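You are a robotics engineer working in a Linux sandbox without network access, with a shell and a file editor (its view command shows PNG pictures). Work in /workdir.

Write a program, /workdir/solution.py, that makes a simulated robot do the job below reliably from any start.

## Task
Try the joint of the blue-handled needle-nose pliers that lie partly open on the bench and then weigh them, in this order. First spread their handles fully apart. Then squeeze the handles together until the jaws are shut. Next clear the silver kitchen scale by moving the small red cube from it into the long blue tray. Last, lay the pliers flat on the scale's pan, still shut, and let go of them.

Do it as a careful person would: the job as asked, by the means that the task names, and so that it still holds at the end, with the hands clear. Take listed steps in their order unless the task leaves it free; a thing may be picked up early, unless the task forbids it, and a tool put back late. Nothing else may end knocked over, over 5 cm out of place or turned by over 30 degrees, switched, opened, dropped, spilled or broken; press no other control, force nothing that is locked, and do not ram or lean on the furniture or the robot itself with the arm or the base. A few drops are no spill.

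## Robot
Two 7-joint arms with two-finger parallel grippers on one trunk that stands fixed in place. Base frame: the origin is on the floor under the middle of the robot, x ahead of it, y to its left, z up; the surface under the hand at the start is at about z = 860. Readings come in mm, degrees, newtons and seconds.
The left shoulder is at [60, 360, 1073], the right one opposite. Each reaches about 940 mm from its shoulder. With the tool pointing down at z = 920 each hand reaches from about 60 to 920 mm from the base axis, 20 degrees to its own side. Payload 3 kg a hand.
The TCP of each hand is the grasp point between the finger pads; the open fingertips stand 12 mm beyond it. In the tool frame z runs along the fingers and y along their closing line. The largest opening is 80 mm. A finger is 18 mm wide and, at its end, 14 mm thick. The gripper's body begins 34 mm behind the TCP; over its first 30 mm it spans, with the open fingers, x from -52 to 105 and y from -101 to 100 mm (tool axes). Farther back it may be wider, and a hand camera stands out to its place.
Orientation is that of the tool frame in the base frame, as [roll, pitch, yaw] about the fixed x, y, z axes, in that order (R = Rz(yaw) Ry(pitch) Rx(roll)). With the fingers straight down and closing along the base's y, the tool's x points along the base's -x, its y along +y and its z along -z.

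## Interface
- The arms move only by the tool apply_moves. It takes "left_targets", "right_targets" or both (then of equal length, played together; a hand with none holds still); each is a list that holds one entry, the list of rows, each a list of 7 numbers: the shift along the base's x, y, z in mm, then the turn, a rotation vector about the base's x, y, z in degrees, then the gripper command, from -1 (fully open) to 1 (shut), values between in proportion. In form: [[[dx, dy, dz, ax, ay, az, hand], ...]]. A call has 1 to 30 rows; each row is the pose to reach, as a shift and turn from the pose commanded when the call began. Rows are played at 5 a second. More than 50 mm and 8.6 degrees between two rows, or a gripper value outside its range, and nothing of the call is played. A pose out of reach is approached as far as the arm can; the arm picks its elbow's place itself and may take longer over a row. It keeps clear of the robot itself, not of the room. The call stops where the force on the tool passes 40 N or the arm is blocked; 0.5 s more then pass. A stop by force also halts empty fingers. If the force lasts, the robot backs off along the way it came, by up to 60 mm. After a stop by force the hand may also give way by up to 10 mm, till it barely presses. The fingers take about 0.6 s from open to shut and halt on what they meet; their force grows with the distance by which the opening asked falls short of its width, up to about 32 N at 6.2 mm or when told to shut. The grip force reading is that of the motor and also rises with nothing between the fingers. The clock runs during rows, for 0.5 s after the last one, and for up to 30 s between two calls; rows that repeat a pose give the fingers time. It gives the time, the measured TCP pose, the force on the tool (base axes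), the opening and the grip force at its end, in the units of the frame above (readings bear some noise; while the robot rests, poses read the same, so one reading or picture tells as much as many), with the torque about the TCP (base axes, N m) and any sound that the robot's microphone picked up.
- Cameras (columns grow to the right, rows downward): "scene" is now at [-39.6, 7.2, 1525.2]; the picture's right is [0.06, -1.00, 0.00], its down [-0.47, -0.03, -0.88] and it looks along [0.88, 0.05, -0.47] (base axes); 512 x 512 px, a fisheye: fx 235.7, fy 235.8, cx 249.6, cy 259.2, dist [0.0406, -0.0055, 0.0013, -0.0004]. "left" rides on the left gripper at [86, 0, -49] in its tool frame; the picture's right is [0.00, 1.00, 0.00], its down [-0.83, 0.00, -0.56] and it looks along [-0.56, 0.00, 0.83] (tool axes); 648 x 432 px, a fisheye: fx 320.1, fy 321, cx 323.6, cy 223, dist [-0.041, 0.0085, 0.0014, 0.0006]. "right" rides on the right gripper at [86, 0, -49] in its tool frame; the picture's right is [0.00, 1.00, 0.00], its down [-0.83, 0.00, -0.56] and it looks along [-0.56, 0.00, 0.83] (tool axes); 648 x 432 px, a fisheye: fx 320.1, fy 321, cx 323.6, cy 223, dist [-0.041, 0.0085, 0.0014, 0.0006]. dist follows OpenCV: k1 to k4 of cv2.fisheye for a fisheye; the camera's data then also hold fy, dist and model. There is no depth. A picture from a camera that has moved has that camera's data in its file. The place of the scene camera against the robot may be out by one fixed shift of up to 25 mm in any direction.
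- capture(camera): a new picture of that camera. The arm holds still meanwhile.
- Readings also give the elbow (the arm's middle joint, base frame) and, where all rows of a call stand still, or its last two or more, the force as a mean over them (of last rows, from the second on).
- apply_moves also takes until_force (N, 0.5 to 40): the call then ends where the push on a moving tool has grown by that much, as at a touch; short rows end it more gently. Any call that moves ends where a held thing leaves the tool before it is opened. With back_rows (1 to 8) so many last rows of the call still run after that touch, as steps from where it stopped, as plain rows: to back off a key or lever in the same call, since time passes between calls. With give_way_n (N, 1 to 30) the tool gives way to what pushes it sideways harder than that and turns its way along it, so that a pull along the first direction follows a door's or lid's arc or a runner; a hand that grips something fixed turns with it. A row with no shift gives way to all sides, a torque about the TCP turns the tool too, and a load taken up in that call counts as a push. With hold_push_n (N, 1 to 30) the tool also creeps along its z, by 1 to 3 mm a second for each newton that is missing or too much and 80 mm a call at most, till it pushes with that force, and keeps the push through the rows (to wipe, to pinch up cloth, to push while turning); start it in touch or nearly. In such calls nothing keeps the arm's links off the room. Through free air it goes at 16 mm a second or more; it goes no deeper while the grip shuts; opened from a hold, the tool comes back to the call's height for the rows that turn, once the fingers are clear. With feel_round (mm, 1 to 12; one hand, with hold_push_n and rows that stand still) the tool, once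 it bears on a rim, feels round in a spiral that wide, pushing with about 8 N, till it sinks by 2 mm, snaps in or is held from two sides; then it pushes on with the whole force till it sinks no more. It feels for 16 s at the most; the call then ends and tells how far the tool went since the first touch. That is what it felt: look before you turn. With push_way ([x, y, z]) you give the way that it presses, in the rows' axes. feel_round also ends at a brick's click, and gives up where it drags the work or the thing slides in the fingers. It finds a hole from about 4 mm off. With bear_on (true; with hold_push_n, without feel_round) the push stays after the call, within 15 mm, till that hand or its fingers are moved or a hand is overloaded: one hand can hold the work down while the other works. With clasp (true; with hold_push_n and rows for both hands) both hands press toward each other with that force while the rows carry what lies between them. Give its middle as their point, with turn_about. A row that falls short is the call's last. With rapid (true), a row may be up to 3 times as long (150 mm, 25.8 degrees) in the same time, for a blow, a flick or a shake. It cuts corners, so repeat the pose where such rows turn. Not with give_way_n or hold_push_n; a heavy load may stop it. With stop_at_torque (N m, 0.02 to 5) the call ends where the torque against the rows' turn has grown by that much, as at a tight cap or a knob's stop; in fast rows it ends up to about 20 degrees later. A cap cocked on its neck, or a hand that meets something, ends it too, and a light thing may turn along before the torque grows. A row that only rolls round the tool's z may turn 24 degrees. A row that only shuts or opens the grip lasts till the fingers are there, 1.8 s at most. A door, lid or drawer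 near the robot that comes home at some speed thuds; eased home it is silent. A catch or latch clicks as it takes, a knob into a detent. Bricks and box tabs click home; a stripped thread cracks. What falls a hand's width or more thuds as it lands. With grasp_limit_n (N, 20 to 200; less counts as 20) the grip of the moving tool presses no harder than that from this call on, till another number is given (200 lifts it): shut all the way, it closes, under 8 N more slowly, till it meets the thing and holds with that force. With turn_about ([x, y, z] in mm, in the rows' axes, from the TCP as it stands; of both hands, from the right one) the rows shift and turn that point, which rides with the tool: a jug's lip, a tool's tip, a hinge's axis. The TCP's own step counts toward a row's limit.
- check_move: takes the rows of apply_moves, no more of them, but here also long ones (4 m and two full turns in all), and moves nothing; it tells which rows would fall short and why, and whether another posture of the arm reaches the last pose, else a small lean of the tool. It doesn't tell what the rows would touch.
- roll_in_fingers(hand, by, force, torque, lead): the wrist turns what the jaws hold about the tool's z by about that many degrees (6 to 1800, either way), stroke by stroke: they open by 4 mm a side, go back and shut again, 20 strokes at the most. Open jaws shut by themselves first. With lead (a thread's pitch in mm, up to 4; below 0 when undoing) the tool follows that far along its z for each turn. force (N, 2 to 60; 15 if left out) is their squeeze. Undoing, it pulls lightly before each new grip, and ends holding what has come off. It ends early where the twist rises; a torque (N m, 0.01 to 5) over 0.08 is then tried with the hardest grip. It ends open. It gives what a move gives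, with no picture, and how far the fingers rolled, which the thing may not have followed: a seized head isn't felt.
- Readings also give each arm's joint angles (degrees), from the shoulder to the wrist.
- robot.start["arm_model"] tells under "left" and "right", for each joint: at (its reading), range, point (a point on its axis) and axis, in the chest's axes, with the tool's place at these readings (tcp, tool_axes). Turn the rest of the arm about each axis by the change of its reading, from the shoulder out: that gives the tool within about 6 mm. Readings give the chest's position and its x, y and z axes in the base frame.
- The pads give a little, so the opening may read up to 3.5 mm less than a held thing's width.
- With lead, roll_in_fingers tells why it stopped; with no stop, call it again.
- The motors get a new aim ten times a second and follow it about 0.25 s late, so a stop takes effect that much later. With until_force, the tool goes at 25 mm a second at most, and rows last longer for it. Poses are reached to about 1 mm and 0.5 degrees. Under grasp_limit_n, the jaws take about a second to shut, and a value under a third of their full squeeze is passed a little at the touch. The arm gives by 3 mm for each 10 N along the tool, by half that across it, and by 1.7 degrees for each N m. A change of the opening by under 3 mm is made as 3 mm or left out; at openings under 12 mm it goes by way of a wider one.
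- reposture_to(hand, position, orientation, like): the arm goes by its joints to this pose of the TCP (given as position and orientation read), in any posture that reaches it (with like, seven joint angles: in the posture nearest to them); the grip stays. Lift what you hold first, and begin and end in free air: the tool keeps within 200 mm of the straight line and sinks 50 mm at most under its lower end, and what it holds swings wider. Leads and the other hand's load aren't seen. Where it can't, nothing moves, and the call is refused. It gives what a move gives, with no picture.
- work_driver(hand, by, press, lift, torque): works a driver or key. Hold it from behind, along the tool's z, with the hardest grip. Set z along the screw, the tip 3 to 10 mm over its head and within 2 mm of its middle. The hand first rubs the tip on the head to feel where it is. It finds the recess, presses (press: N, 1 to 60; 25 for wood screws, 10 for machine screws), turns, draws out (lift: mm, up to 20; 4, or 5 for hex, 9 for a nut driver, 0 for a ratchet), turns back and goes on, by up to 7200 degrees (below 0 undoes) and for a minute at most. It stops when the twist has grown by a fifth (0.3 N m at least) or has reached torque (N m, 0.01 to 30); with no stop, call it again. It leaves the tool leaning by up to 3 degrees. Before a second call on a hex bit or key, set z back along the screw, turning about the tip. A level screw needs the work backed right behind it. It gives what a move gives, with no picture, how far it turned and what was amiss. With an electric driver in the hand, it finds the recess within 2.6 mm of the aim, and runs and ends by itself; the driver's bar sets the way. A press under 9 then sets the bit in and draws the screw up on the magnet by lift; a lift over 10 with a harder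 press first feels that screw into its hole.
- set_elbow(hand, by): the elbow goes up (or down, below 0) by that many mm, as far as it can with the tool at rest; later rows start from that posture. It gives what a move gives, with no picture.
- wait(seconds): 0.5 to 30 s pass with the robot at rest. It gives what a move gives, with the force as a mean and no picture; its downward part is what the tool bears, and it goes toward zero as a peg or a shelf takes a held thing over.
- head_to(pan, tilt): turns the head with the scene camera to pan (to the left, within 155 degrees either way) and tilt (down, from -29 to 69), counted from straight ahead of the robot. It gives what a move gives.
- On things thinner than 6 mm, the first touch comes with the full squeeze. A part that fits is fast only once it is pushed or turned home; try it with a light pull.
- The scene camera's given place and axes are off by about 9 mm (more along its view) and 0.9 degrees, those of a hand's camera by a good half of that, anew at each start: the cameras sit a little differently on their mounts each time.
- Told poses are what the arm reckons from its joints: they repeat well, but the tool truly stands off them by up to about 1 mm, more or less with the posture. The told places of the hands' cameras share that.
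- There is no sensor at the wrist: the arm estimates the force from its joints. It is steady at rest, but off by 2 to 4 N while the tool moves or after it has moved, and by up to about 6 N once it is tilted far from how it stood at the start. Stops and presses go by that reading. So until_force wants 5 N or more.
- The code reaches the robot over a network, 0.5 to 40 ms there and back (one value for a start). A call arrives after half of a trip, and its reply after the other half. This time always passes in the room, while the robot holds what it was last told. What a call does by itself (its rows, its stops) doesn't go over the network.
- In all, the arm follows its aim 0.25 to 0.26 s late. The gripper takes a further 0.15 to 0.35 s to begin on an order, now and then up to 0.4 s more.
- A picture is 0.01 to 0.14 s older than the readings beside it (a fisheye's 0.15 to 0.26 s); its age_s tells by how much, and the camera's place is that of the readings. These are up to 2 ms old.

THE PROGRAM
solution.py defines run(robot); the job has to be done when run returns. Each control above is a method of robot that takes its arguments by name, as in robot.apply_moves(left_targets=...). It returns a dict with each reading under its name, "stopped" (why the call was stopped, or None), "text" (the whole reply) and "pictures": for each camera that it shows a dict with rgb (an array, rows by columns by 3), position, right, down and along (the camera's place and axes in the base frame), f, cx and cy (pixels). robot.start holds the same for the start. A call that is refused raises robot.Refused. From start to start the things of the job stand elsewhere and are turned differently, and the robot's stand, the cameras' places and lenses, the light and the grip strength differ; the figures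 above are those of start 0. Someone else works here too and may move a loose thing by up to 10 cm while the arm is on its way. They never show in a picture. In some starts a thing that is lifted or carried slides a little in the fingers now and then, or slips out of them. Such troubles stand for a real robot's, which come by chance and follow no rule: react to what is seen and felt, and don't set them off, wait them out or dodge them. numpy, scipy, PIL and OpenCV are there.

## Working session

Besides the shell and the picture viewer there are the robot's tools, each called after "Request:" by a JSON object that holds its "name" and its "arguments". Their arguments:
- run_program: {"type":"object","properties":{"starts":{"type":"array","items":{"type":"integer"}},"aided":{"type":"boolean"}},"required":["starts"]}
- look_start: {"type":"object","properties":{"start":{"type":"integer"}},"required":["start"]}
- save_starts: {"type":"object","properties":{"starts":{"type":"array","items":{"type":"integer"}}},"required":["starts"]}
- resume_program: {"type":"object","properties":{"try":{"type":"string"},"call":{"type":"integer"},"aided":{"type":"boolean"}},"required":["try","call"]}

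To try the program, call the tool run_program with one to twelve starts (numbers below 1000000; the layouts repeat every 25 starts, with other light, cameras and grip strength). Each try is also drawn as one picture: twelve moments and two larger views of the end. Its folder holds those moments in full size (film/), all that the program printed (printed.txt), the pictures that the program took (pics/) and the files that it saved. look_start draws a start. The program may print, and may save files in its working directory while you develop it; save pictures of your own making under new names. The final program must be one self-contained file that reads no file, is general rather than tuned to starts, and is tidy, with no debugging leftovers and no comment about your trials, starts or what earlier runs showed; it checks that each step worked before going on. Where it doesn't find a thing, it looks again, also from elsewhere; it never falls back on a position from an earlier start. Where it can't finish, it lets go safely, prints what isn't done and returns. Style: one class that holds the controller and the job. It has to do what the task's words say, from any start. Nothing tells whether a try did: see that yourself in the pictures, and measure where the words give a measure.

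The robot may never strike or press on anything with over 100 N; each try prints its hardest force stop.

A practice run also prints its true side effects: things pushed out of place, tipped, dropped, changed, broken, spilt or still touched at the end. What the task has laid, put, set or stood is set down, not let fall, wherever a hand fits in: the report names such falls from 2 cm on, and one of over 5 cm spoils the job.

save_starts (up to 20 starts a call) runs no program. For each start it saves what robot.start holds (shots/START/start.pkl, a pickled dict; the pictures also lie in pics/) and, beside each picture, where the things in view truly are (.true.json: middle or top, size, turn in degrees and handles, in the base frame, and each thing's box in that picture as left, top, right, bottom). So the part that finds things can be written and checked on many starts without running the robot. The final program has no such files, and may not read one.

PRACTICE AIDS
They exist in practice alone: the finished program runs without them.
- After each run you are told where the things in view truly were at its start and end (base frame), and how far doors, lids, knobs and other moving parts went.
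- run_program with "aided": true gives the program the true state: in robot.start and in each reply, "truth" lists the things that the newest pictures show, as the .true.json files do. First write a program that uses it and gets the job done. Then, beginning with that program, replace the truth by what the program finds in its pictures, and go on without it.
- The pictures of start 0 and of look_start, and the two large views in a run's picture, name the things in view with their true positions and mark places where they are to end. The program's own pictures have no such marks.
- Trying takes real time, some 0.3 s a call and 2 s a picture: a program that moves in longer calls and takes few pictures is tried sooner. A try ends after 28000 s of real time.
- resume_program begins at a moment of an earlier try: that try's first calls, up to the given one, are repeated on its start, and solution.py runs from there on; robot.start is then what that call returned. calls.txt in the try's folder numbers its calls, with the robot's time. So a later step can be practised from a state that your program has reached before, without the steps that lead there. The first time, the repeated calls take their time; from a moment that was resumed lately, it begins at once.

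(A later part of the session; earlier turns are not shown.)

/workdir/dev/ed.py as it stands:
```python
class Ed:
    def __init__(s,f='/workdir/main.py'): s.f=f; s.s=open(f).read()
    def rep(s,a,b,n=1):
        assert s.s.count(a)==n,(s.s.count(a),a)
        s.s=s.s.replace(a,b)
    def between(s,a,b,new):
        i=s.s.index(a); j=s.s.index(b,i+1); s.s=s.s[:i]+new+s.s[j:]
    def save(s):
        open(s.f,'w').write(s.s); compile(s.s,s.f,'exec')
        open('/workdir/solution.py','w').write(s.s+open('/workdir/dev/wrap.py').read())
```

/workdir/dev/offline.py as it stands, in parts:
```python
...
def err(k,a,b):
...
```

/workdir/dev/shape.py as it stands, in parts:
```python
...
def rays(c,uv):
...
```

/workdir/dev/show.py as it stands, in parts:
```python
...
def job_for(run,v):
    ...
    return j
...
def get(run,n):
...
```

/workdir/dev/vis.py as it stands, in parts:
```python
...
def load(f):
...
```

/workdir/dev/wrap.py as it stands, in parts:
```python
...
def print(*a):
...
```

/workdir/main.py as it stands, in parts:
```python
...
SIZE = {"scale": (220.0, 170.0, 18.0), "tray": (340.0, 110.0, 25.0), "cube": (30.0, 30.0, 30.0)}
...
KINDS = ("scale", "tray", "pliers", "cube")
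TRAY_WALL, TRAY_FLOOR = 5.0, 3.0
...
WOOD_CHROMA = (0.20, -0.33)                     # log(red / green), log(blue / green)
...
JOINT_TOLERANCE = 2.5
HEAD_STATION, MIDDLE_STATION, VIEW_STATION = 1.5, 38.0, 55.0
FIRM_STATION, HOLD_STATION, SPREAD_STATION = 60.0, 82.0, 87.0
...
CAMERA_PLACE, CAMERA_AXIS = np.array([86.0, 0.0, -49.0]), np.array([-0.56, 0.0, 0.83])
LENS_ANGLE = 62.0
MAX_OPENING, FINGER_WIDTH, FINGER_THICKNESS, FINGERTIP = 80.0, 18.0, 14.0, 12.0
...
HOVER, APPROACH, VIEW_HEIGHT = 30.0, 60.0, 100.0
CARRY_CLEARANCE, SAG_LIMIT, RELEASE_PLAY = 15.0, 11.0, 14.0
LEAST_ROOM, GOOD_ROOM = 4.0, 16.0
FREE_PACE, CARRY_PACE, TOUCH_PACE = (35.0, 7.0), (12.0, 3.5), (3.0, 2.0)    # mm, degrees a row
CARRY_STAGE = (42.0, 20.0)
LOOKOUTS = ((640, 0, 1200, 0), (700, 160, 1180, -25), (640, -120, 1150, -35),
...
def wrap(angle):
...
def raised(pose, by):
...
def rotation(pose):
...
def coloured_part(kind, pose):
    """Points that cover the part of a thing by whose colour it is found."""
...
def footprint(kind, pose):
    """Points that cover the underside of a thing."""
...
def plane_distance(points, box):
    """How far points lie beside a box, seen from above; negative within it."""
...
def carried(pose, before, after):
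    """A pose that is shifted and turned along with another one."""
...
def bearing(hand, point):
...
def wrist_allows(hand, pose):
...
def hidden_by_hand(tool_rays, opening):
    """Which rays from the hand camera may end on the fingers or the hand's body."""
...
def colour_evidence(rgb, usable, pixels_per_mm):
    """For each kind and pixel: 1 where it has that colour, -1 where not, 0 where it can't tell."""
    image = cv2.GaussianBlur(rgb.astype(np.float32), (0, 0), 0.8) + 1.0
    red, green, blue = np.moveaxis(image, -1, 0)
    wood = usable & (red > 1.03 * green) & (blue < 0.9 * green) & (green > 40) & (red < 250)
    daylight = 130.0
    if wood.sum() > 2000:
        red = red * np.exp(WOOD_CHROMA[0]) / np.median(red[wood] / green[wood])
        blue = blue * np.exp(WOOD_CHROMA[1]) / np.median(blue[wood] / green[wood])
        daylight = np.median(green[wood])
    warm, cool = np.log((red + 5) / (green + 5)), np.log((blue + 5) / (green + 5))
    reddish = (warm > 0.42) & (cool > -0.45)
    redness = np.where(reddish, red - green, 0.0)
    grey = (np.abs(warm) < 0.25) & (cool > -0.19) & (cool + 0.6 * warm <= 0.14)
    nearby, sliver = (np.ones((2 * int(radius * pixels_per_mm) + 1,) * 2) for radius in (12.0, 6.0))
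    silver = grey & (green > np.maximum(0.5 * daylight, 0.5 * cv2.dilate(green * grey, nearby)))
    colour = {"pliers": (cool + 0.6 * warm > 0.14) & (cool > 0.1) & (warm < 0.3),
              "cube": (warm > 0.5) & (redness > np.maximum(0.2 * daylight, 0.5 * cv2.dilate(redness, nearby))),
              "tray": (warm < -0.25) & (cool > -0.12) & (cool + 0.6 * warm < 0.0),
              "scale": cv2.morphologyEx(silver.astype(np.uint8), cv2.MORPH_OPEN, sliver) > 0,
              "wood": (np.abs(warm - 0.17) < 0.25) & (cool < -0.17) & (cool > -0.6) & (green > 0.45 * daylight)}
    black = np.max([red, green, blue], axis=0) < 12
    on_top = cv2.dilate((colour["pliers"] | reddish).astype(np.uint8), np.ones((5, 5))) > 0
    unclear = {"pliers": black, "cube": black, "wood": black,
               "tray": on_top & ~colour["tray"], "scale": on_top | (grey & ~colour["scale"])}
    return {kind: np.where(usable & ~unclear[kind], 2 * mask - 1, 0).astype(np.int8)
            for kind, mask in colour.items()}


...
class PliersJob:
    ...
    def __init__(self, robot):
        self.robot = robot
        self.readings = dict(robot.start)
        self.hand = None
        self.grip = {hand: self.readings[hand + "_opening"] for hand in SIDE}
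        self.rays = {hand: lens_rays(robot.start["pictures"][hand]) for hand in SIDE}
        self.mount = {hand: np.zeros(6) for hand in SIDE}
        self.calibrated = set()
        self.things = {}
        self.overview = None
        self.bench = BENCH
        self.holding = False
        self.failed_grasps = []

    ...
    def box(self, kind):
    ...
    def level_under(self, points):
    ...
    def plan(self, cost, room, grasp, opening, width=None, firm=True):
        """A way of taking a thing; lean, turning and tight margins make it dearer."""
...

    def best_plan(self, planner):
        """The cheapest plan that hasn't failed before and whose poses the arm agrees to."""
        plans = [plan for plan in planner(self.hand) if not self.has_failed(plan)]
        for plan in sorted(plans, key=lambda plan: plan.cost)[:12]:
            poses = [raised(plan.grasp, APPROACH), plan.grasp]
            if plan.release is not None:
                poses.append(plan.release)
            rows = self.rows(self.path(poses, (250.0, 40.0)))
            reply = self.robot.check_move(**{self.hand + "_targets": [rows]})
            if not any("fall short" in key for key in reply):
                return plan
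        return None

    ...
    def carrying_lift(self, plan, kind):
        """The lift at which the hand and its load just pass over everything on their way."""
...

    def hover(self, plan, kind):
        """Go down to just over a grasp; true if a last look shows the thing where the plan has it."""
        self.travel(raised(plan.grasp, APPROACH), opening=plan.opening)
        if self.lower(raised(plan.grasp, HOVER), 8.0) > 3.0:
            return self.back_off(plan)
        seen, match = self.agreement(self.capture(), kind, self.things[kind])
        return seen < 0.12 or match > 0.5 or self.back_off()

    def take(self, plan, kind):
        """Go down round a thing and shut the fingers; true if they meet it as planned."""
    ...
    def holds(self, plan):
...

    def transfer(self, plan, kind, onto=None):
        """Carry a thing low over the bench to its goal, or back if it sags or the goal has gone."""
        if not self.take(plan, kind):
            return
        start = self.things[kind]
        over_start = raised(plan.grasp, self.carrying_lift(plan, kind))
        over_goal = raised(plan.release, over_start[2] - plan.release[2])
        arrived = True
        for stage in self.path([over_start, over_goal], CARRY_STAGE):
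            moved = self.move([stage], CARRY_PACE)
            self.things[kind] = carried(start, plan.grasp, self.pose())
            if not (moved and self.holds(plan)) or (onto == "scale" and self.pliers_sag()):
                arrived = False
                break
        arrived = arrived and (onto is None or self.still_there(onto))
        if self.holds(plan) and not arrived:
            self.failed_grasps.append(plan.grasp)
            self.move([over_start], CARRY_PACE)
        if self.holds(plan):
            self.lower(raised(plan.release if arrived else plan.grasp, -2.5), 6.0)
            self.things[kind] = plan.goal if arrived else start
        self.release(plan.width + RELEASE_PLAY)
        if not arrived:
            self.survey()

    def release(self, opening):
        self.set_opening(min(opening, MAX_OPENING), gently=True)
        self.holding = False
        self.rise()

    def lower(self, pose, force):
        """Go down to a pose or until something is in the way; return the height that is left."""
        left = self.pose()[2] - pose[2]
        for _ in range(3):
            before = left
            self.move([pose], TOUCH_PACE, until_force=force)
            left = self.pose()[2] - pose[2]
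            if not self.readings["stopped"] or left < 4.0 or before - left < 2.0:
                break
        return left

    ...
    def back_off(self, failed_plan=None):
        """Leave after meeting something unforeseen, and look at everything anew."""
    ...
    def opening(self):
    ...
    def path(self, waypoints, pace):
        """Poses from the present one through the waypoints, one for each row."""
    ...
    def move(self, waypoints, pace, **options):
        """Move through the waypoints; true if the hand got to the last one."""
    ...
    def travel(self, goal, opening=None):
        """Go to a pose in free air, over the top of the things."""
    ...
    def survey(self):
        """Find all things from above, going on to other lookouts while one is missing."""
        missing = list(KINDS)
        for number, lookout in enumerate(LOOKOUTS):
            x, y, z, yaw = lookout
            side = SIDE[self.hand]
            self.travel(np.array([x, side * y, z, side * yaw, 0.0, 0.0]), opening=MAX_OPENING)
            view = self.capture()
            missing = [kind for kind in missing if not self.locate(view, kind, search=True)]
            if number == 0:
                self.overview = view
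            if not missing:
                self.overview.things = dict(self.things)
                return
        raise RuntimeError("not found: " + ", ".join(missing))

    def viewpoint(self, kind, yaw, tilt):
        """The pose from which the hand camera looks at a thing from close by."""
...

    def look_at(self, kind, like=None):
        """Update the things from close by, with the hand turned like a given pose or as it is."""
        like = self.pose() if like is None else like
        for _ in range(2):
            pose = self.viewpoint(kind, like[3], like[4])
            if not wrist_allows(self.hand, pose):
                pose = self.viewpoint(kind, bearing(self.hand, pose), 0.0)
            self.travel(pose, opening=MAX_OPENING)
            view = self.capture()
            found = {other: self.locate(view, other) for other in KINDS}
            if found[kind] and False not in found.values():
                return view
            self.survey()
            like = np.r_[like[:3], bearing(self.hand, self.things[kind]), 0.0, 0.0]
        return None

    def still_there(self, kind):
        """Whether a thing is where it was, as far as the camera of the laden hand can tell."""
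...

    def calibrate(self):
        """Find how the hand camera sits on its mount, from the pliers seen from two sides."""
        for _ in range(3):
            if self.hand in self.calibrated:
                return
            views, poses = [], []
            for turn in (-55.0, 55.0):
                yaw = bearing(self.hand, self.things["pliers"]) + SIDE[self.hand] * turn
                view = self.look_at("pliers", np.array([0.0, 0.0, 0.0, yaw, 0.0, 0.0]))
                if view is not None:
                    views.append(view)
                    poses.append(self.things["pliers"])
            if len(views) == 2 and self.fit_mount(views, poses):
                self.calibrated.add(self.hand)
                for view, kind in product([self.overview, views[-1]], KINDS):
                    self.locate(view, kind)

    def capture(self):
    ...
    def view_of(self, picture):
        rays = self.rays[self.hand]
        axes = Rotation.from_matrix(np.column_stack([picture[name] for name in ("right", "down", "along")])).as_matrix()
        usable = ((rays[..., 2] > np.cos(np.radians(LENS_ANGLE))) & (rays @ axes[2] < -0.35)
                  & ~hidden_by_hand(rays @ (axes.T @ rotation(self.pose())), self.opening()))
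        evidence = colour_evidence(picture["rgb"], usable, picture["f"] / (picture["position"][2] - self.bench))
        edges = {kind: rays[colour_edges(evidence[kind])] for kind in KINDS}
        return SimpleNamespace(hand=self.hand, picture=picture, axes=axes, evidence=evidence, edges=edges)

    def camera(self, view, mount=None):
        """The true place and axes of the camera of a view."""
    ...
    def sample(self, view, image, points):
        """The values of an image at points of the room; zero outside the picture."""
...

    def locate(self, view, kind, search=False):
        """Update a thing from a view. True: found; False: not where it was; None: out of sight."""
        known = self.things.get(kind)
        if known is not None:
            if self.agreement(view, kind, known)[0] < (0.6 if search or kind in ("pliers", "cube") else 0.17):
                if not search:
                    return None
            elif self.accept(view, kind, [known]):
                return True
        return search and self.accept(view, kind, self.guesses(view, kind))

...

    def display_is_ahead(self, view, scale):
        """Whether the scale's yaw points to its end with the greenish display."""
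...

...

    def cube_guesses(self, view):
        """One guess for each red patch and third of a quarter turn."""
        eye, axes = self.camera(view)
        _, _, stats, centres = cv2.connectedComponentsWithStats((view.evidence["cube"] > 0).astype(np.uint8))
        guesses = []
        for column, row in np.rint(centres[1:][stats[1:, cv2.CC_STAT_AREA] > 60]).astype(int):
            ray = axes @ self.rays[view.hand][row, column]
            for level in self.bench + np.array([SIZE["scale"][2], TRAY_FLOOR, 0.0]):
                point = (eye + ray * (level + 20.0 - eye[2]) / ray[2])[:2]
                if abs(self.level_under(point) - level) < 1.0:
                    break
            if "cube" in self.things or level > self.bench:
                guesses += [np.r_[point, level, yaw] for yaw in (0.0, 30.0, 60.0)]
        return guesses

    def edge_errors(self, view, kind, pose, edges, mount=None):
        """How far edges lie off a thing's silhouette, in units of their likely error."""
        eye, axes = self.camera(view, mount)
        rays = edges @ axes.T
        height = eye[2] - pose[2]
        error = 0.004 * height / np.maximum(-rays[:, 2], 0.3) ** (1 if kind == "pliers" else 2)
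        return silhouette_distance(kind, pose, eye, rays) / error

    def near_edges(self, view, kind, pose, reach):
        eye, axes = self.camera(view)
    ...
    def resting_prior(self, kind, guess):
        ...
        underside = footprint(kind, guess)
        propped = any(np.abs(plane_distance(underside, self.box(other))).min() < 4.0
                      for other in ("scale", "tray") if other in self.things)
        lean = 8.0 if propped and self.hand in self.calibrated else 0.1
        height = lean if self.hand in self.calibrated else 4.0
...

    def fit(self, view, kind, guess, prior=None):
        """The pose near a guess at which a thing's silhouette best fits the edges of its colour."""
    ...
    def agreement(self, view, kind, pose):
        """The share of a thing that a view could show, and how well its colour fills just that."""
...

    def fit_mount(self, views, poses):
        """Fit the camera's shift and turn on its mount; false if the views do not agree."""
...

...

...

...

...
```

View /tmp/a.png

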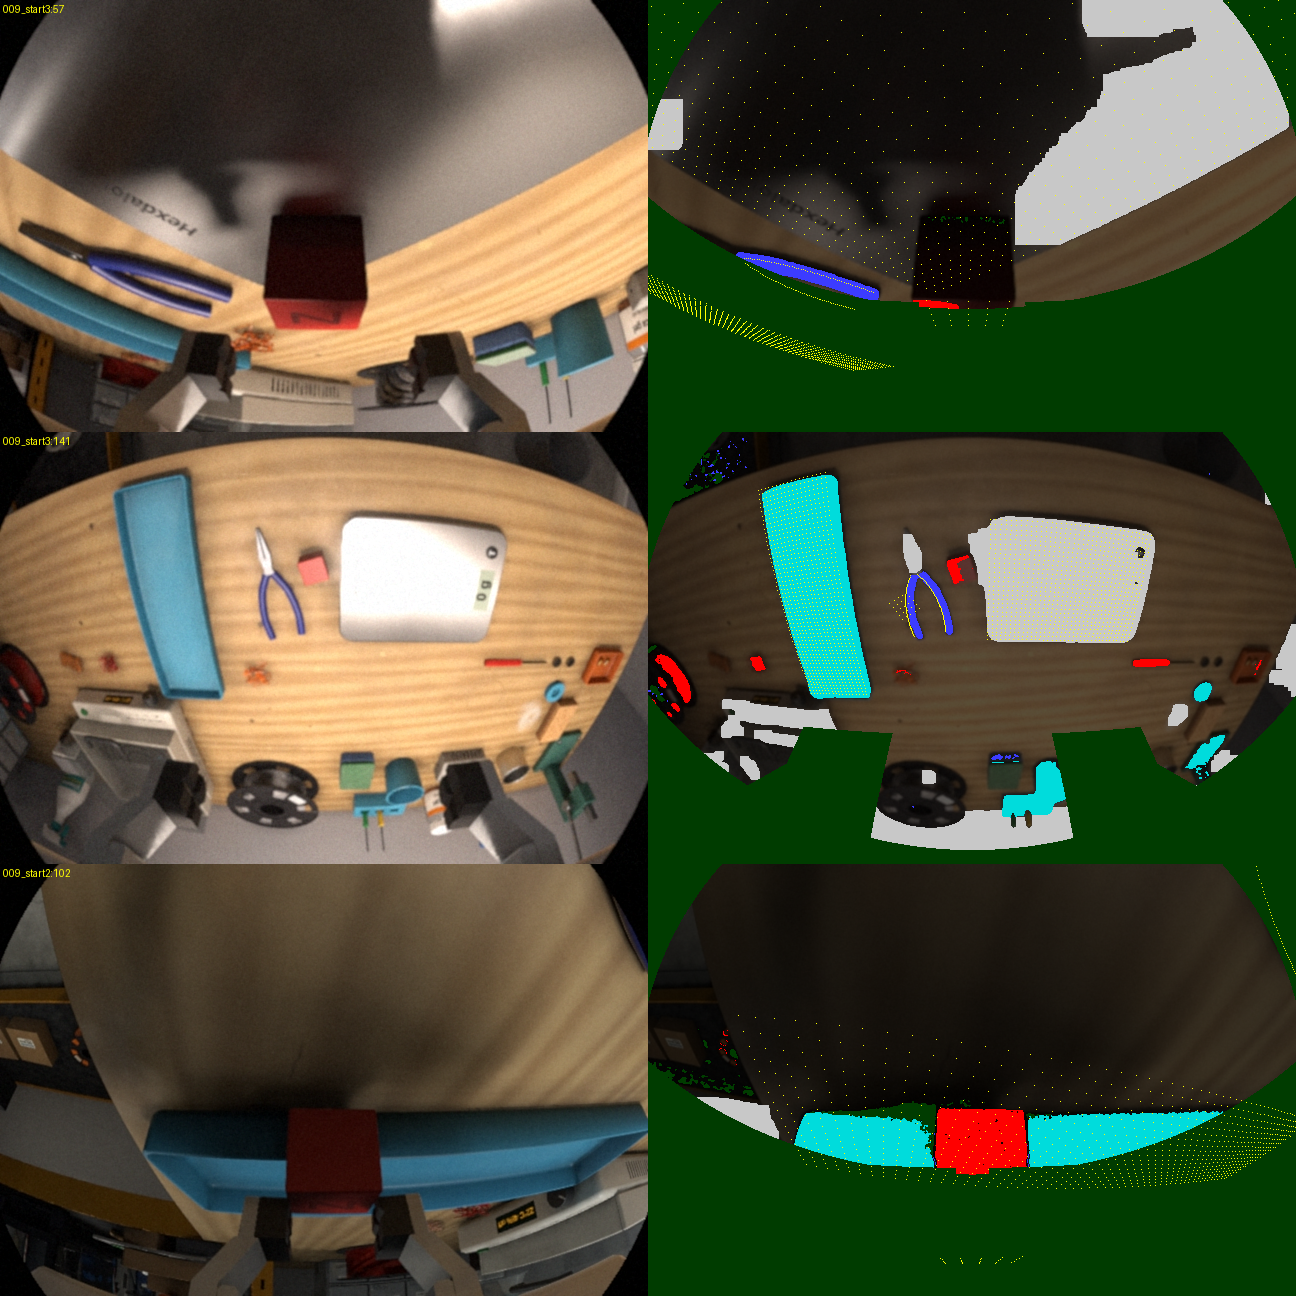

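```bash
cd /workdir && cat > dev/cubecol.py <<'EOF'
import sys,glob; sys.path.insert(0,'dev')
from show import *
def feats(rgb,usable):
    image = cv2.GaussianBlur(rgb.astype(np.float32), (0, 0), 0.8) + 1.0
    red, green, blue = np.moveaxis(image, -1, 0); r0=red
    wood = usable & (red > 1.03 * green) & (blue < 0.9 * green) & (green > 40) & (red < 250)
    red = red * np.exp(WOOD_CHROMA[0]) / np.median(red[wood] / green[wood])
    blue = blue * np.exp(WOOD_CHROMA[1]) / np.median(blue[wood] / green[wood])
    return np.log((red + 5) / (green + 5)), np.log((blue + 5) / (green + 5)), r0, green, np.median(green[wood])
j,view,v=get('009_start3',141)
w,c,r,g,d=feats(v['picture']['rgb'],view.evidence['wood']!=0)
pts=coloured_part('cube',v['T']['cube'])
print('day',d)
for n,im in zip('wcrg',(w,c,r,g)): print(n,np.round(j.sample(view,im,pts),2).tolist())
# saturated wood
m=(r>250)&(view.evidence['wood']!=0)&(view.evidence['scale']<=0)
print(m.sum(), np.percentile(w[m],[1,25,50,75,95,99]),np.percentile(c[m],[1,25,50,75,99]))
Image.fromarray(v['picture']['rgb'][100:180,270:370]).resize((800,640),Image.NEAREST).save('/tmp/a.png')
EOF
python dev/cubecol.py
```

```text
day 150.69356
w [0.44, 0.46, 0.48, 0.5, 0.51, 0.46, 0.47, 0.5, 0.52, 0.51, 0.46, 0.47, 0.49, 0.52, 0.53, 0.46, 0.49, 0.5, 0.5, 0.53, 0.47, 0.49, 0.51, 0.53, 0.51]
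c [-0.08, -0.08, -0.08, -0.08, -0.12, -0.02, -0.04, -0.05, -0.04, -0.08, -0.04, -0.04, -0.04, -0.05, -0.07, -0.04, -0.04, -0.04, -0.05, -0.07, -0.04, -0.04, -0.02, -0.03, -0.08]
r [253.2899932861328, 251.6300048828125, 249.83999633789062, 252.8800048828125, 248.0399932861328, 253.9199981689453, 254.47999572753906, 255.2100067138672, 255.36000061035156, 248.83999633789062, 255.44000244140625, 255.0800018310547, 255.2899932861328, 255.50999450683594, 252.5800018310547, 254.7899932861328, 254.6199951171875, 254.30999755859375, 255.7100067138672, 248.47000122070312, 252.3300018310547, 254.02999877929688, 253.1300048828125, 254.4600067138672, 243.2100067138672]
g [151.77000427246094, 147.11000061035156, 143.47000122070312, 141.85000610351562, 138.67999267578125, 148.22000122070312, 147.27000427246094, 144.1300048828125, 141.0399932861328, 139.16000366210938, 150.42999267578125, 148.74000549316406, 144.72000122070312, 141.25999450683594, 137.6999969482422, 149.97000122070312, 145.39999389648438, 143.42999267578125, 143.4600067138672, 135.72999572753906, 146.1999969482422, 144.8699951171875, 140.8000030517578, 139.0399932861328, 134.83999633789062]
15920 [0.09343529 0.13407933 0.15747099 0.17358784 0.19737687 0.50548081] [-0.35383127 -0.31213073 -0.29746331 -0.2836737  -0.03849083]
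```

View /tmp/a.png

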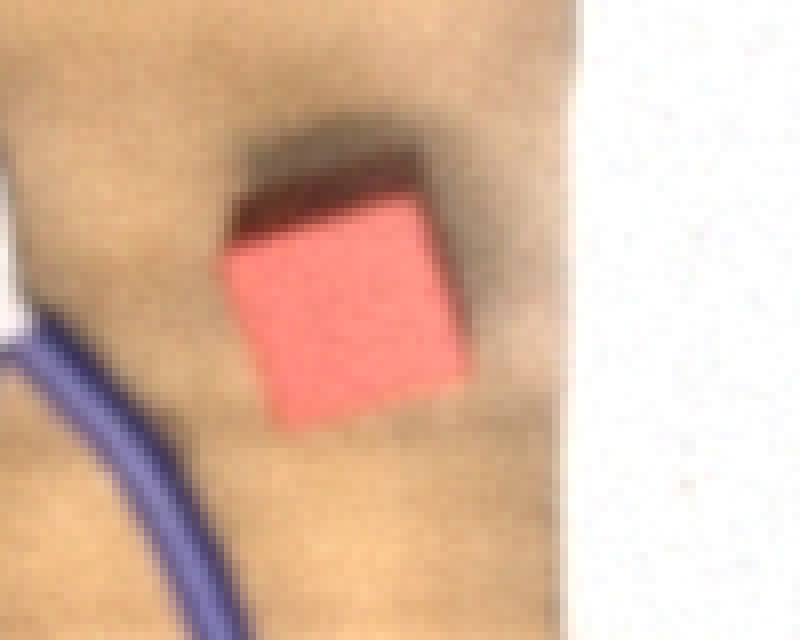

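```bash
cd /workdir && cp main.py dev/main_v2.py && cat > /tmp/e1.py <<'EOF'
import sys; sys.path.insert(0,'/workdir/dev')
from ed import Ed
e=Ed()
e.rep("HEAD_STATION, MIDDLE_STATION, VIEW_STATION = 1.5, 38.0, 55.0","HEAD_STATION, MIDDLE_STATION, VIEW_STATION = 4.0, 38.0, 55.0")
e.rep("CARRY_CLEARANCE, SAG_LIMIT, RELEASE_PLAY = 15.0, 11.0, 14.0","CARRY_CLEARANCE, DEEPEST_SAG, RELEASE_PLAY = 15.0, 22.0, 14.0")
e.rep("LENS_ANGLE = 62.0","LENS_ANGLE, SIGHT_RANGE = 62.0, 1050.0")
e.rep("""    reddish = (warm > 0.42) & (cool > -0.45)
""","""    reddish = (warm > 0.32) & (cool > -0.45) & (warm + 0.8 * cool > 0.2)
""")
e.rep('''"cube": (warm > 0.5) & (redness > np.maximum(0.2 * daylight, 0.5 * cv2.dilate(redness, nearby))),''',
      '''"cube": redness > np.maximum(0.2 * daylight, 0.5 * cv2.dilate(redness, nearby)),''')
e.rep("""        usable = ((rays[..., 2] > np.cos(np.radians(LENS_ANGLE))) & (rays @ axes[2] < -0.35)
                  & ~hidden_by_hand(rays @ (axes.T @ rotation(self.pose())), self.opening()))
        evidence = colour_evidence(picture["rgb"], usable, picture["f"] / (picture["position"][2] - self.bench))
""","""        height = picture["position"][2] - self.bench
        usable = ((rays[..., 2] > np.cos(np.radians(LENS_ANGLE))) & (rays @ axes[2] < -height / SIGHT_RANGE)
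                  & ~hidden_by_hand(rays @ (axes.T @ rotation(self.pose())), self.opening()))
        evidence = colour_evidence(picture["rgb"], usable, picture["f"] / height)
""")
e.rep("""        seen, match = self.agreement(self.capture(), kind, self.things[kind])
        return seen < 0.12 or match > 0.5 or self.back_off()
""","""        return not self.has_gone(self.capture(), kind) or self.back_off(plan)
""")
e.between("    def transfer(self","    def release(self",'''    def transfer(self, plan, kind, onto=None):
        """Carry a thing low over the bench to its goal, or back if it is blocked or the goal has gone."""
        if not self.take(plan, kind):
            return
        start, gripped = self.things[kind], self.opening()
        over_start = raised(plan.grasp, self.carrying_lift(plan, kind))
        over_goal = raised(plan.release, over_start[2] - plan.release[2])
        extra, arrived = 0.0, True
        for stage in self.path([over_start, over_goal], CARRY_STAGE):
            arrived = self.move([raised(stage, extra)], CARRY_PACE) and self.holds(plan)
            self.things[kind] = carried(start, plan.grasp, self.pose())
            if not arrived:
                break
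            sag = self.sag(kind, gripped)
            if sag > extra + 7.0:
                extra = sag
                self.move([raised(stage, extra)], CARRY_PACE)
        arrived = arrived and not (onto and self.has_gone(self.capture(), onto))
        if self.holds(plan) and not arrived:
            self.move([raised(over_start, extra)], CARRY_PACE)
        if self.holds(plan):
            self.lower(raised(plan.release if arrived else plan.grasp, -2.5), 6.0)
            self.things[kind] = plan.goal if arrived else start
        self.release(plan.width + RELEASE_PLAY)
        if not arrived:
            self.survey()

    def sag(self, kind, gripped):
        """How much lower the load hangs than when it was taken; the worst where that isn't known.

        The pads yield further to a cube that has slid to their ends. The pliers are looked at.
        """
        if kind == "cube":
            return DEEPEST_SAG if self.opening() < gripped - 0.7 else 0.0
        expected, view = self.things[kind], self.capture()
        pose = self.fit(view, kind, expected, (expected, np.array([4.0, 4.0, 2.0, 4.0, 1.0, 10.0, 3.0])))
        seen, match = self.agreement(view, kind, pose)
        if seen > 0.2 and match < 0.5:
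            return DEEPEST_SAG
        return footprint(kind, expected)[:, 2].min() - footprint(kind, pose)[:, 2].min()

''')
e.between("    def look_at(self","    def calibrate(self",'''    def look_at(self, kind, like=None):
        """Update the things from close by, with the hand turned like a given pose or as it is."""
        like = self.pose() if like is None else like
        for again in (False, True):
            pose = self.viewpoint(kind, like[3], like[4])
            if not wrist_allows(self.hand, pose):
                pose = self.viewpoint(kind, bearing(self.hand, pose), 0.0)
            self.travel(pose, opening=MAX_OPENING)
            view = self.capture()
            unfound = [other for other in KINDS if not self.update(view, other)]
            if kind not in unfound and (again or not any(self.has_gone(view, other) for other in unfound)):
                return view
            self.survey()
            like = np.r_[like[:3], bearing(self.hand, self.things[kind]), 0.0, 0.0]
        return None

''')
e.rep("""                    self.locate(view, kind)
""","""                    self.update(view, kind)
""")
e.rep("""            missing = [kind for kind in missing if not self.locate(view, kind, search=True)]
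""","""            missing = [kind for kind in missing if not self.find(view, kind)]
""")
e.between("    def locate(self","    def display_is_ahead(self",'''    def find(self, view, kind):
        """Look for a thing where it was and then in the whole view; true if it is found."""
        return kind in self.things and self.update(view, kind, 0.6) or self.accept(view, kind, self.guesses(view, kind))

    def update(self, view, kind, least_seen=None):
        """Correct a thing's pose from a view; false if it is out of sight or not where it was."""
        known = self.things[kind]
        seen = self.agreement(view, kind, known)[0]
        return seen > (least_seen or LEAST_SEEN[kind]) and self.accept(view, kind, [known])

    def has_gone(self, view, kind):
        seen, match = self.agreement(view, kind, self.things[kind])
        return seen > 0.17 and match < 0.5

    def accept(self, view, kind, guesses):
        """Fit each guess and keep the best fit, if it is a good one."""
        fits = [self.fit(view, kind, guess) for guess in guesses]
        rated = [(*self.agreement(view, kind, pose), pose) for pose in fits]
        least_match = 0.62 if kind == "cube" and kind in self.things else 0.78
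        good = [(match, pose) for seen, match, pose in rated if seen > 0.8 * LEAST_SEEN[kind] and match > least_match]
        if not good:
            return False
        pose = max(good, key=lambda entry: entry[0])[1]
        if kind == "scale":
            pose[3] += 0.0 if self.display_is_ahead(view, pose) else 180.0
        self.things[kind] = pose
        return True

''')
e.rep("""LEAST_ROOM, GOOD_ROOM = 4.0, 16.0
""","""LEAST_ROOM, GOOD_ROOM = 4.0, 16.0
LEAST_SEEN = {"scale": 0.3, "tray": 0.3, "pliers": 0.6, "cube": 0.6}      # share that gives a pose
""")
e.between("    def cube_guesses(self","    def edge_errors(self",'''    def cube_guesses(self, view):
        """One guess for each third of a quarter turn and each red patch that may be the cube.

        It is first sought on the scale; red patches on the bench are then noted as other things.
        """
        eye, axes = self.camera(view)
        _, _, stats, centres = cv2.connectedComponentsWithStats((view.evidence["cube"] > 0).astype(np.uint8))
        guesses = []
        for column, row in np.rint(centres[1:][stats[1:, cv2.CC_STAT_AREA] > 40]).astype(int):
            ray = axes @ self.rays[view.hand][row, column]
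            for level in self.bench + np.array([SIZE["scale"][2], TRAY_FLOOR, 0.0]):
                point = (eye + ray * (level + 20.0 - eye[2]) / ray[2])[:2]
                if abs(self.level_under(point) - level) < 1.0:
                    break
            if "cube" in self.things:
                possible = (np.linalg.norm(point - self.things["cube"][:2]) < 200.0
                            and all(np.linalg.norm(point - other) > 30.0 for other in self.other_reds))
            else:
                possible = level > self.bench
                self.other_reds += [] if possible or "scale" not in self.things else [point]
            guesses += [np.r_[point, level, yaw] for yaw in (0.0, 30.0, 60.0) if possible]
        return guesses

''')
e.rep("""        self.overview = None
""","""        self.other_reds = []
        self.overview = None
""")
e.rep("""        propped = any(np.abs(plane_distance(underside, self.box(other))).min() < 4.0
                      for other in ("scale", "tray") if other in self.things)
""","""        beside = [plane_distance(underside, self.box(other)) for other in ("scale", "tray") if other in self.things]
        propped = any(distances.min() < -2.0 < distances.max() for distances in beside)
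""")
e.save()
w=open('/workdir/dev/wrap.py').read()
i=w.index("    def locate(s"); j=w.index("    def best_plan")
w=w[:i]+'''    def accept(s, view, kind, guesses):
        r = super().accept(view, kind, guesses)
        T = s.robot.T.get(kind)
        s.robot.log.append(f"  {kind} {len(guesses)} {r} " + (f"{s.things[kind]} err {err(kind, s.things[kind], T) if T is not None else ''} %.2f/%.2f" % s.agreement(view, kind, s.things[kind]) if kind in s.things else ''))
        return r
    def has_gone(s, view, kind):
        r = super().has_gone(view, kind); a = s.agreement(view, kind, s.things[kind])
        if a[0] > 0.1: s.robot.log.append(f"  gone {kind} {r} %.2f/%.2f" % a)
        return r
'''+w[j:]
i=w.index("    def hover(s"); j=w.index("    def fit_mount")
w=w[:i]+w[j:]
open('/workdir/dev/wrap.py','w').write(w); e.save()
EOF
python /tmp/e1.py && grep -n "locate" main.py dev/offline.py; cat dev/offline.py
```

```text
dev/offline.py:25:        ok=j.locate(v,k,search=True)
import sys,pickle,json,time; sys.path.insert(0,'.')
from main import *
np.set_printoptions(precision=1,suppress=True,linewidth=200)
def truth(s):
    th={}
    for c in ['scene','right','left']:
        for t in json.load(open(f'shots/{s}/pics/000_{c}.true.json'))['things']:
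            if 'top' not in t: th[t['name']]=t
    return conv(th)
def conv(th):
    h=th['pliers handle']
    T={'pliers':np.r_[h['pivot'][:2],h['pivot'][2]-5,th['needle-nose pliers']['yaw']-h['now']/2,h['now'],0,0]}
    for k,n,o in[('scale','kitchen scale',-90),('tray','parts tray',0),('cube','test cube',0)]:
        T[k]=np.r_[th[n]['centre'][:2],th[n]['foot_top_z'][0],th[n]['yaw']+o]
    return T
def err(k,a,b):
    d=a-b; p={'tray':180,'cube':90}.get(k,360); d[3]=(d[3]+p/2)%p-p/2; return d
class R: pass
if __name__=='__main__':
  for s in range(20):
    r=R(); r.start=pickle.load(open(f'shots/{s}/start.pkl','rb')); T=truth(s)
    j=PliersJob(r); j.hand='left'; t=time.time()
    v=j.view_of(r.start['pictures']['left']); o=[]
    for k in KINDS:
        ok=j.locate(v,k,search=True)
        o.append(f"{k} {err(k,j.things[k],T[k])} %.2f/%.2f"%j.agreement(v,k,j.things[k]) if ok else f'{k} NO %.2f/%.2f'%j.agreement(v,k,T[k]))
    print(s,' | '.join(o),'%.1fs'%(time.time()-t))
```

```bash
cd /workdir && sed -i 's/j.locate(v,k,search=True)/j.find(v,k)/' dev/offline.py && cat > dev/evalviews.py <<'EOF'
import sys,glob,os,pickle; sys.path.insert(0,'dev')
os.environ['OMP_NUM_THREADS']='1'
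from show import *
from multiprocessing import Pool
np.set_printoptions(precision=1,suppress=True,linewidth=200)
def err(k,a,b):
    d=a-b; p={'tray':180,'cube':90}.get(k,360); d[3]=(d[3]+p/2)%p-p/2; return d
def one(run):
    out=[]; cv2.setNumThreads(1)
    V=pickle.load(open(f'runs/{run}/views.pkl','rb'))
    for v in V:
        if not v.get('mount',np.zeros(6)).any() or len(v['T'])<4: continue
        j=job_for(run,v); view=j.view_of(v['picture']); h=v['pose'][2]-860
        for k in KINDS:
            T={a:np.r_[b,0,0][:7] if a=='pliers' else b.copy() for a,b in v['T'].items()}
            T['pliers'][5]=0
            j.things={a:b.copy() for a,b in T.items()}
            if k in('cube','pliers') and abs(T[k][2]-j.level_under(T[k]))>3: continue
            seen,match=j.agreement(view,k,T[k])
            rec=dict(run=run,n=v['n'],k=k,h=h,seen=seen,match=match,ok=None,e=None,op=v['opening'])
            if h>90 and seen>LEAST_SEEN[k]:
                j.things[k][:2]+=[3,-2]
                rec['ok']=j.update(view,k); rec['e']=err(k,j.things[k],T[k])
            out.append(rec)
    return out
if __name__=='__main__':
    runs=sorted(os.path.basename(os.path.dirname(p)) for pat in sys.argv[1:] for p in glob.glob(f'runs/{pat}/views.pkl'))
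    with Pool(os.cpu_count()) as P: R=sum(P.map(one,runs,1),[])
    pickle.dump(R,open('/tmp/ev.pkl','wb'))
    for k in KINDS:
        for name,sel in (('high',lambda r:r['h']>200),('close',lambda r:90<r['h']<=200)):
            E=np.array([r['e'] for r in R if r['k']==k and sel(r) and r['ok']])
            if len(E): print(k,name,len(E),'fail',sum(r['ok'] is False or r['ok'] is np.False_ for r in R if r['k']==k and sel(r)),'rms',np.sqrt((E**2).mean(0)),'max',np.abs(E).max(0))
    for r in R:
        if r['seen']>0.17 and r['match']<0.6: print('gone?',r['run'],r['n'],r['k'],'h%.0f %.2f/%.2f'%(r['h'],r['seen'],r['match']))
        elif r['ok'] is not None and not r['ok']: print('fail',r['run'],r['n'],r['k'],'h%.0f %.2f/%.2f'%(r['h'],r['seen'],r['match']))
        elif r['ok'] and r['h']<200 and np.abs(r['e'][:2]).max()>(3.5 if r['k'] in('cube','pliers') else 7): print('err',r['run'],r['n'],r['k'],'h%.0f %.2f/%.2f'%(r['h'],r['seen'],r['match']),r['e'])
EOF
nproc; ls runs; python dev/offline.py | cut -c1-220; time python dev/evalviews.py '009*' '006*' | head -70
```

```text
2
002_start0
003_start0
004_start0
005_start0
006_start1
006_start2
006_start3
006_start4
006_start5
006_start6
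007_start4
008_start4
009_start2
009_start3
009_start4
009_start5
0 scale [-10.4   2.5  -0.   -0.1] 0.90/0.99 | tray [-2.6 17.7 -0.   0.2] 1.00/0.98 | pliers [-0.5  2.2 -5.  -0.5 -0.2  0.  -0. ] 1.00/1.00 | cube [-8.4  2.7 -0.  -1.1] 1.00/1.00 1.4s
1 scale [ 2.8 -2.3  0.   0.1] 0.90/0.90 | tray [ -5.2 -29.    0.    0.4] 1.00/0.94 | pliers [ -0.4 -19.2   0.6   0.4   2.4  -0.    0. ] 1.00/1.00 | cube [  8.1 -10.4  -0.    1.3] 0.92/1.00 1.4s
2 scale [ 2.4 -1.4 -0.   0.1] 0.91/1.00 | tray [ 7.3 -0.6 -0.  -0.1] 0.97/0.99 | pliers [ 8.5 -3.  -1.8 -1.1  0.7 -0.   0. ] 0.92/0.98 | cube [ 3.3 -0.3 -0.   0.4] 1.00/1.00 1.4s
3 scale [ 0.  -1.6  0.   0.3] 0.95/1.00 | tray [-2.2 -0.6 -0.   0.2] 1.00/1.00 | pliers [ 3.4 -6.9 -3.1  0.1  1.1 -0.  -0. ] 1.00/1.00 | cube [ 1.8 -2.5 -0.  -0.9] 1.00/1.00 1.4s
4 scale [ 6.6 -8.1  0.   0.8] 0.90/1.00 | tray [  6.1 -17.5   0.    0.1] 0.91/1.00 | pliers [  7.4 -14.9  -0.7   0.6   1.9  -0.    0. ] 1.00/1.00 | cube [ 5.6 -7.1 -0.   1.9] 1.00/1.00 1.3s
5 scale [-5.3 -0.9 -0.   1.1] 0.81/0.99 | tray [-6.3 14.3 -0.   0.6] 1.00/1.00 | pliers [ 4.8 -1.9 -3.6  1.1 -0.2  0.   0. ] 1.00/1.00 | cube NO 0.56/0.89 1.2s
6 scale [ 2.5  0.4 -0.  -0.2] 0.88/1.00 | tray [ 0.5 10.  -0.  -0.7] 0.98/1.00 | pliers [ 4.9 -0.8 -3.  -0.1  0.3 -0.   0. ] 1.00/0.99 | cube [ 3.3 -0.6 -0.   0.2] 1.00/1.00 1.3s
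7 scale [ 5.3 -1.3  0.   0. ] 0.90/1.00 | tray [  0.8 -13.8  -0.    0.2] 0.99/1.00 | pliers [ 1.7 -8.2 -0.1  0.3  1.6  0.  -0. ] 1.00/1.00 | cube [ 6.1 -1.3 -0.   0.4] 1.00/1.00 1.4s
8 scale [14.6  4.2  0.   1.2] 0.87/1.00 | tray [13.2 -1.9  0.  -0.6] 0.81/1.00 | pliers [14.6 -1.8 -0.5  0.3  1.  -0.   0. ] 1.00/1.00 | cube [12.6  4.  -0.  -0.3] 1.00/1.00 1.3s
9 scale [-2.9 -7.2  0.   1.3] 0.94/0.98 | tray [ -4.3 -11.2   0.   -0. ] 1.00/1.00 | pliers [ -0.8 -11.9  -1.9  -0.4   1.8  -0.   -0. ] 1.00/1.00 | cube [-3.4 -4.4 -0.  -0.2] 1.00/1.00 1.3s
10 scale [-3.3 -2.8  0.  -0. ] 0.87/1.00 | tray [-9.7 -6.9 -0.  -0.5] 1.00/1.00 | pliers [-6.1 -8.7 -0.1 -0.5  1.4  0.  -0. ] 1.00/1.00 | cube [-2.9 -1.2 -0.  -0. ] 1.00/1.00 1.3s
11 scale [-0.4 -3.8  0.   0.6] 0.88/1.00 | tray [-2.  -4.3 -0.  -0. ] 1.00/1.00 | pliers [  4.8 -10.6  -2.7  -0.6   0.5   0.   -0. ] 1.00/1.00 | cube [ 0.9 -4.2 -0.  -0.7] 1.00/1.00 1.2s
12 scale [14.   0.7  0.   1.1] 0.89/1.00 | tray [13.5 -8.9  0.   0.5] 0.97/1.00 | pliers [17.1 -7.7 -1.4 -0.1  1.1 -0.  -0. ] 1.00/1.00 | cube [16.  -1.8 -0.   3.8] 1.00/1.00 1.3s
13 scale [-15.8  -6.   -0.   -1.6] 0.92/0.95 | tray [-10.1  20.1  -0.   -0.1] 0.99/0.97 | pliers [-9.5  0.3 -2.9 -0.9 -0.6 -0.   0. ] 1.00/0.99 | cube [-9.6 -3.3 -0.  -0.3] 1.00/1.00 1.3s
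14 scale [-4.5 -1.  -0.   0.5] 0.93/1.00 | tray [-1.6  2.9 -0.   0.3] 0.79/1.00 | pliers [ 2.6 -6.7 -3.7  0.6  0.  -0.   0. ] 1.00/1.00 | cube [-0.  -1.4 -0.   2. ] 1.00/1.00 1.3s
15 scale [-5.4 -0.2 -0.  -0.4] 0.93/0.92 | tray [ 4.9 14.7 -0.  -0. ] 1.00/0.97 | pliers [ 5.3 -1.8 -5.3 -1.2 -0.6  0.  -0. ] 1.00/1.00 | cube [-3.1 -6.  -0.  -0.2] 1.00/1.00 1.3s
16 scale [-10.9  -0.3  -0.   -2.3] 0.87/0.99 | tray [-13.   15.4  -0.   -1.1] 1.00/0.99 | pliers [-5.5 -1.4 -4.6 -1.4  0.2  0.  -0. ] 1.00/1.00 | cube [-10.6   3.6  -0.    0.1] 1.00/1.00 1.3s
17 scale [-7.7 -7.  -0.   0.1] 0.88/1.00 | tray [-6.5 -5.4 -0.  -0.4] 0.96/0.95 | pliers [ -1.1 -11.3  -3.4   0.4   0.9  -0.   -0. ] 1.00/1.00 | cube [-7.3 -7.  -0.   2.1] 1.00/1.00 1.3s
18 scale [-12.3   9.2  -0.   -0.5] 0.90/0.99 | tray [-0.8 31.4 -0.   1. ] 1.00/0.96 | pliers [-3.   8.5 -4.3  0.2 -0.8 -0.  -0. ] 1.00/1.00 | cube [-7.   9.2 -0.   0.7] 1.00/1.00 1.3s
19 scale [-3.5  2.8 -0.  -0.2] 0.88/0.98 | tray [ 6.3  6.4 -0.   0.1] 0.70/0.99 | pliers [ 5.8  3.1 -2.4  0.3 -0.6 -0.  -0. ] 1.00/0.98 | cube [ 3.   3.1 -0.  -0.5] 1.00/1.00 1.3s
scale high 45 fail 0 rms [2.5 2.2 0.4 0.5] max [4.9 6.3 0.7 1.7]
scale close 126 fail 0 rms [2.4 2.8 0.4 1.3] max [6.4 9.6 0.7 7.3]
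tray high 47 fail 0 rms [2.9 3.6 0.4 0.5] max [5.2 9.8 0.7 1.6]
tray close 117 fail 0 rms [4.2 5.2 0.4 0.7] max [ 9.8 20.8  0.7  3. ]
pliers high 47 fail 0 rms [1.1 1.7 1.1 0.6 0.6 0.2 0.2] max [2.9 4.9 6.7 2.1 1.1 1.2 0.9]
pliers close 147 fail 1 rms [1.  1.4 0.6 0.5 0.8 0.4 0.2] max [3.5 4.8 4.1 1.2 2.1 2.9 1.8]
cube high 47 fail 0 rms [1.8 2.1 0.7 1. ] max [5.9 7.6 1.6 3.4]
cube close 82 fail 5 rms [1.2 1.7 0.5 0.9] max [3.5 6.5 1.6 3.4]
err 006_start1 10 scale h101 0.48/0.99 [ 3.3  7.7  0.  -1.6]
err 006_start1 10 tray h101 0.65/0.97 [ 8.5 -1.1  0.   0.1]
err 006_start1 21 scale h102 0.48/0.99 [ 3.2  7.   0.5 -1.6]
err 006_start1 21 tray h102 0.65/0.98 [8.1 0.6 0.5 0.2]
err 006_start1 24 scale h102 0.47/0.97 [ 3.3  7.4  0.5 -2. ]
err 006_start1 24 tray h102 0.69/0.96 [ 9.3 -2.6  0.5  0.5]
err 006_start1 32 scale h103 0.48/0.98 [ 3.3  7.4  0.5 -1.7]
err 006_start1 32 tray h103 0.70/0.99 [ 9.8 -1.7  0.5  0.3]
err 006_start1 35 scale h103 0.47/0.98 [ 3.2  7.1  0.5 -1. ]
err 006_start1 44 scale h103 0.46/0.97 [ 3.4  9.6  0.5 -2. ]
err 006_start1 44 tray h103 0.68/0.97 [ 7.9 -2.1  0.5  0.5]
err 006_start1 60 pliers h104 1.00/0.82 [ 1.5  3.8  0.5 -0.1  1.2 -0.  -0. ]
fail 006_start3 10 cube h100 0.80/1.00
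fail 006_start3 21 cube h99 0.80/1.00
err 006_start3 47 tray h119 0.57/0.97 [ 3.2 10.2  0.5 -0. ]
err 006_start3 85 cube h101 1.00/0.81 [ 0.8 -6.5 -0.5  1.5]
err 006_start4 83 tray h118 0.52/0.95 [ 6.  11.1 -0.6  2.1]
fail 006_start4 83 pliers h118 0.62/0.99
fail 006_start4 99 cube h100 0.68/0.97
err 006_start4 110 tray h99 0.49/0.97 [-8.4 11.3 -0.6  0.8]
err 006_start4 129 tray h98 0.49/0.97 [-8.3 11.7 -0.6  0.9]
err 006_start4 149 tray h99 0.35/0.95 [ 4.3  8.6 -0.6  0.3]
err 006_start4 149 cube h99 1.00/0.71 [ 0.9  5.2 -1.6 -1.3]
gone? 006_start4 160 pliers h40 0.62/0.47
err 006_start5 10 cube h100 1.00/0.95 [-3.5  1.6 -0.  -0.8]
err 006_start5 19 tray h99 0.63/0.98 [-7.4  2.1 -0.   0.3]
err 006_start5 36 cube h100 1.00/1.00 [-3.5  0.5 -0.   3.4]
err 006_start5 73 pliers h118 1.00/0.95 [-0.3 -3.5  0.1  0.4  0.9 -0.  -0. ]
err 006_start6 47 tray h119 0.56/0.93 [-7.6 20.8  0.2 -2.4]
err 006_start6 63 tray h99 0.50/0.97 [ 1.4  7.2  0.2 -0.2]
err 009_start2 82 tray h118 0.64/0.98 [1.7 8.2 0.2 0.1]
err 009_start2 135 pliers h118 0.78/1.00 [ 0.1 -3.5  0.2  0.5  1.2 -0.  -0. ]
gone? 009_start2 142 cube h68 1.00/0.59
err 009_start2 159 pliers h118 0.78/0.95 [-0.  -4.1  0.2  0.3  1.2 -0.  -0. ]
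err 009_start2 183 pliers h118 0.78/0.94 [ 1.  -4.8  0.2  0.4  1.2 -0.  -0. ]
fail 009_start3 10 cube h100 0.80/0.95
fail 009_start3 23 cube h101 0.80/0.93
err 009_start3 53 tray h118 0.56/0.94 [ 5.2 11.7  0.4 -0.6]
gone? 009_start3 57 cube h69 1.00/0.58
err 009_start3 62 tray h118 0.43/0.98 [-3.6  7.5  0.4  0.9]
err 009_start3 65 tray h118 0.57/0.96 [ 3.8  8.7  0.4 -1.1]
err 009_start3 74 tray h117 0.43/0.97 [-4.9  9.7  0.4  0.9]
err 009_start3 77 tray h118 0.56/0.95 [ 4.5  9.7  0.4 -0.8]
err 009_start3 89 tray h119 0.56/0.96 [ 4.6  9.4  0.4 -0.6]
gone? 009_start3 93 cube h68 1.00/0.58
err 009_start3 98 tray h118 0.44/0.99 [-3.8  7.1  0.4  0.6]
err 009_start3 101 tray h118 0.56/0.97 [ 4.1  7.7  0.4 -0.8]
gone? 009_start3 105 scale h69 0.18/0.09
gone? 009_start3 105 cube h69 1.00/0.59
err 009_start3 113 tray h119 0.56/0.97 [ 4.4  7.2  0.4 -0.8]
gone? 009_start3 117 cube h69 1.00/0.54
gone? 009_start3 129 cube h68 1.00/0.57
err 009_start4 10 tray h100 0.84/0.99 [-7.8  6.3 -0.   0.8]
err 009_start4 23 tray h100 0.84/0.99 [-7.6  5.1 -0.5  0.6]
err 009_start4 26 tray h100 0.85/0.99 [-7.6  5.3 -0.5  0.7]
err 009_start4 36 tray h99 0.85/0.99 [-8.1  5.4 -0.5  0.7]
err 009_start4 39 tray h100 0.85/0.99 [-7.5  4.7 -0.5  0.7]
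err 009_start4 50 tray h99 0.83/0.99 [-7.3  4.9 -0.5  0.7]
err 009_start4 53 tray h118 0.49/0.90 [ 6.3 18.5 -0.5  3. ]
err 009_start4 79 tray h100 0.77/0.99 [-7.7  4.4 -0.5  0.5]
err 009_start5 70 tray h118 0.98/0.98 [ 0.5 14.   0.4  0.9]
err 009_start5 125 tray h100 0.59/0.98 [-6.9  7.7  0.4 -0.4]
real	0m19.061s
user	0m32.801s
sys	0m0.402s
```

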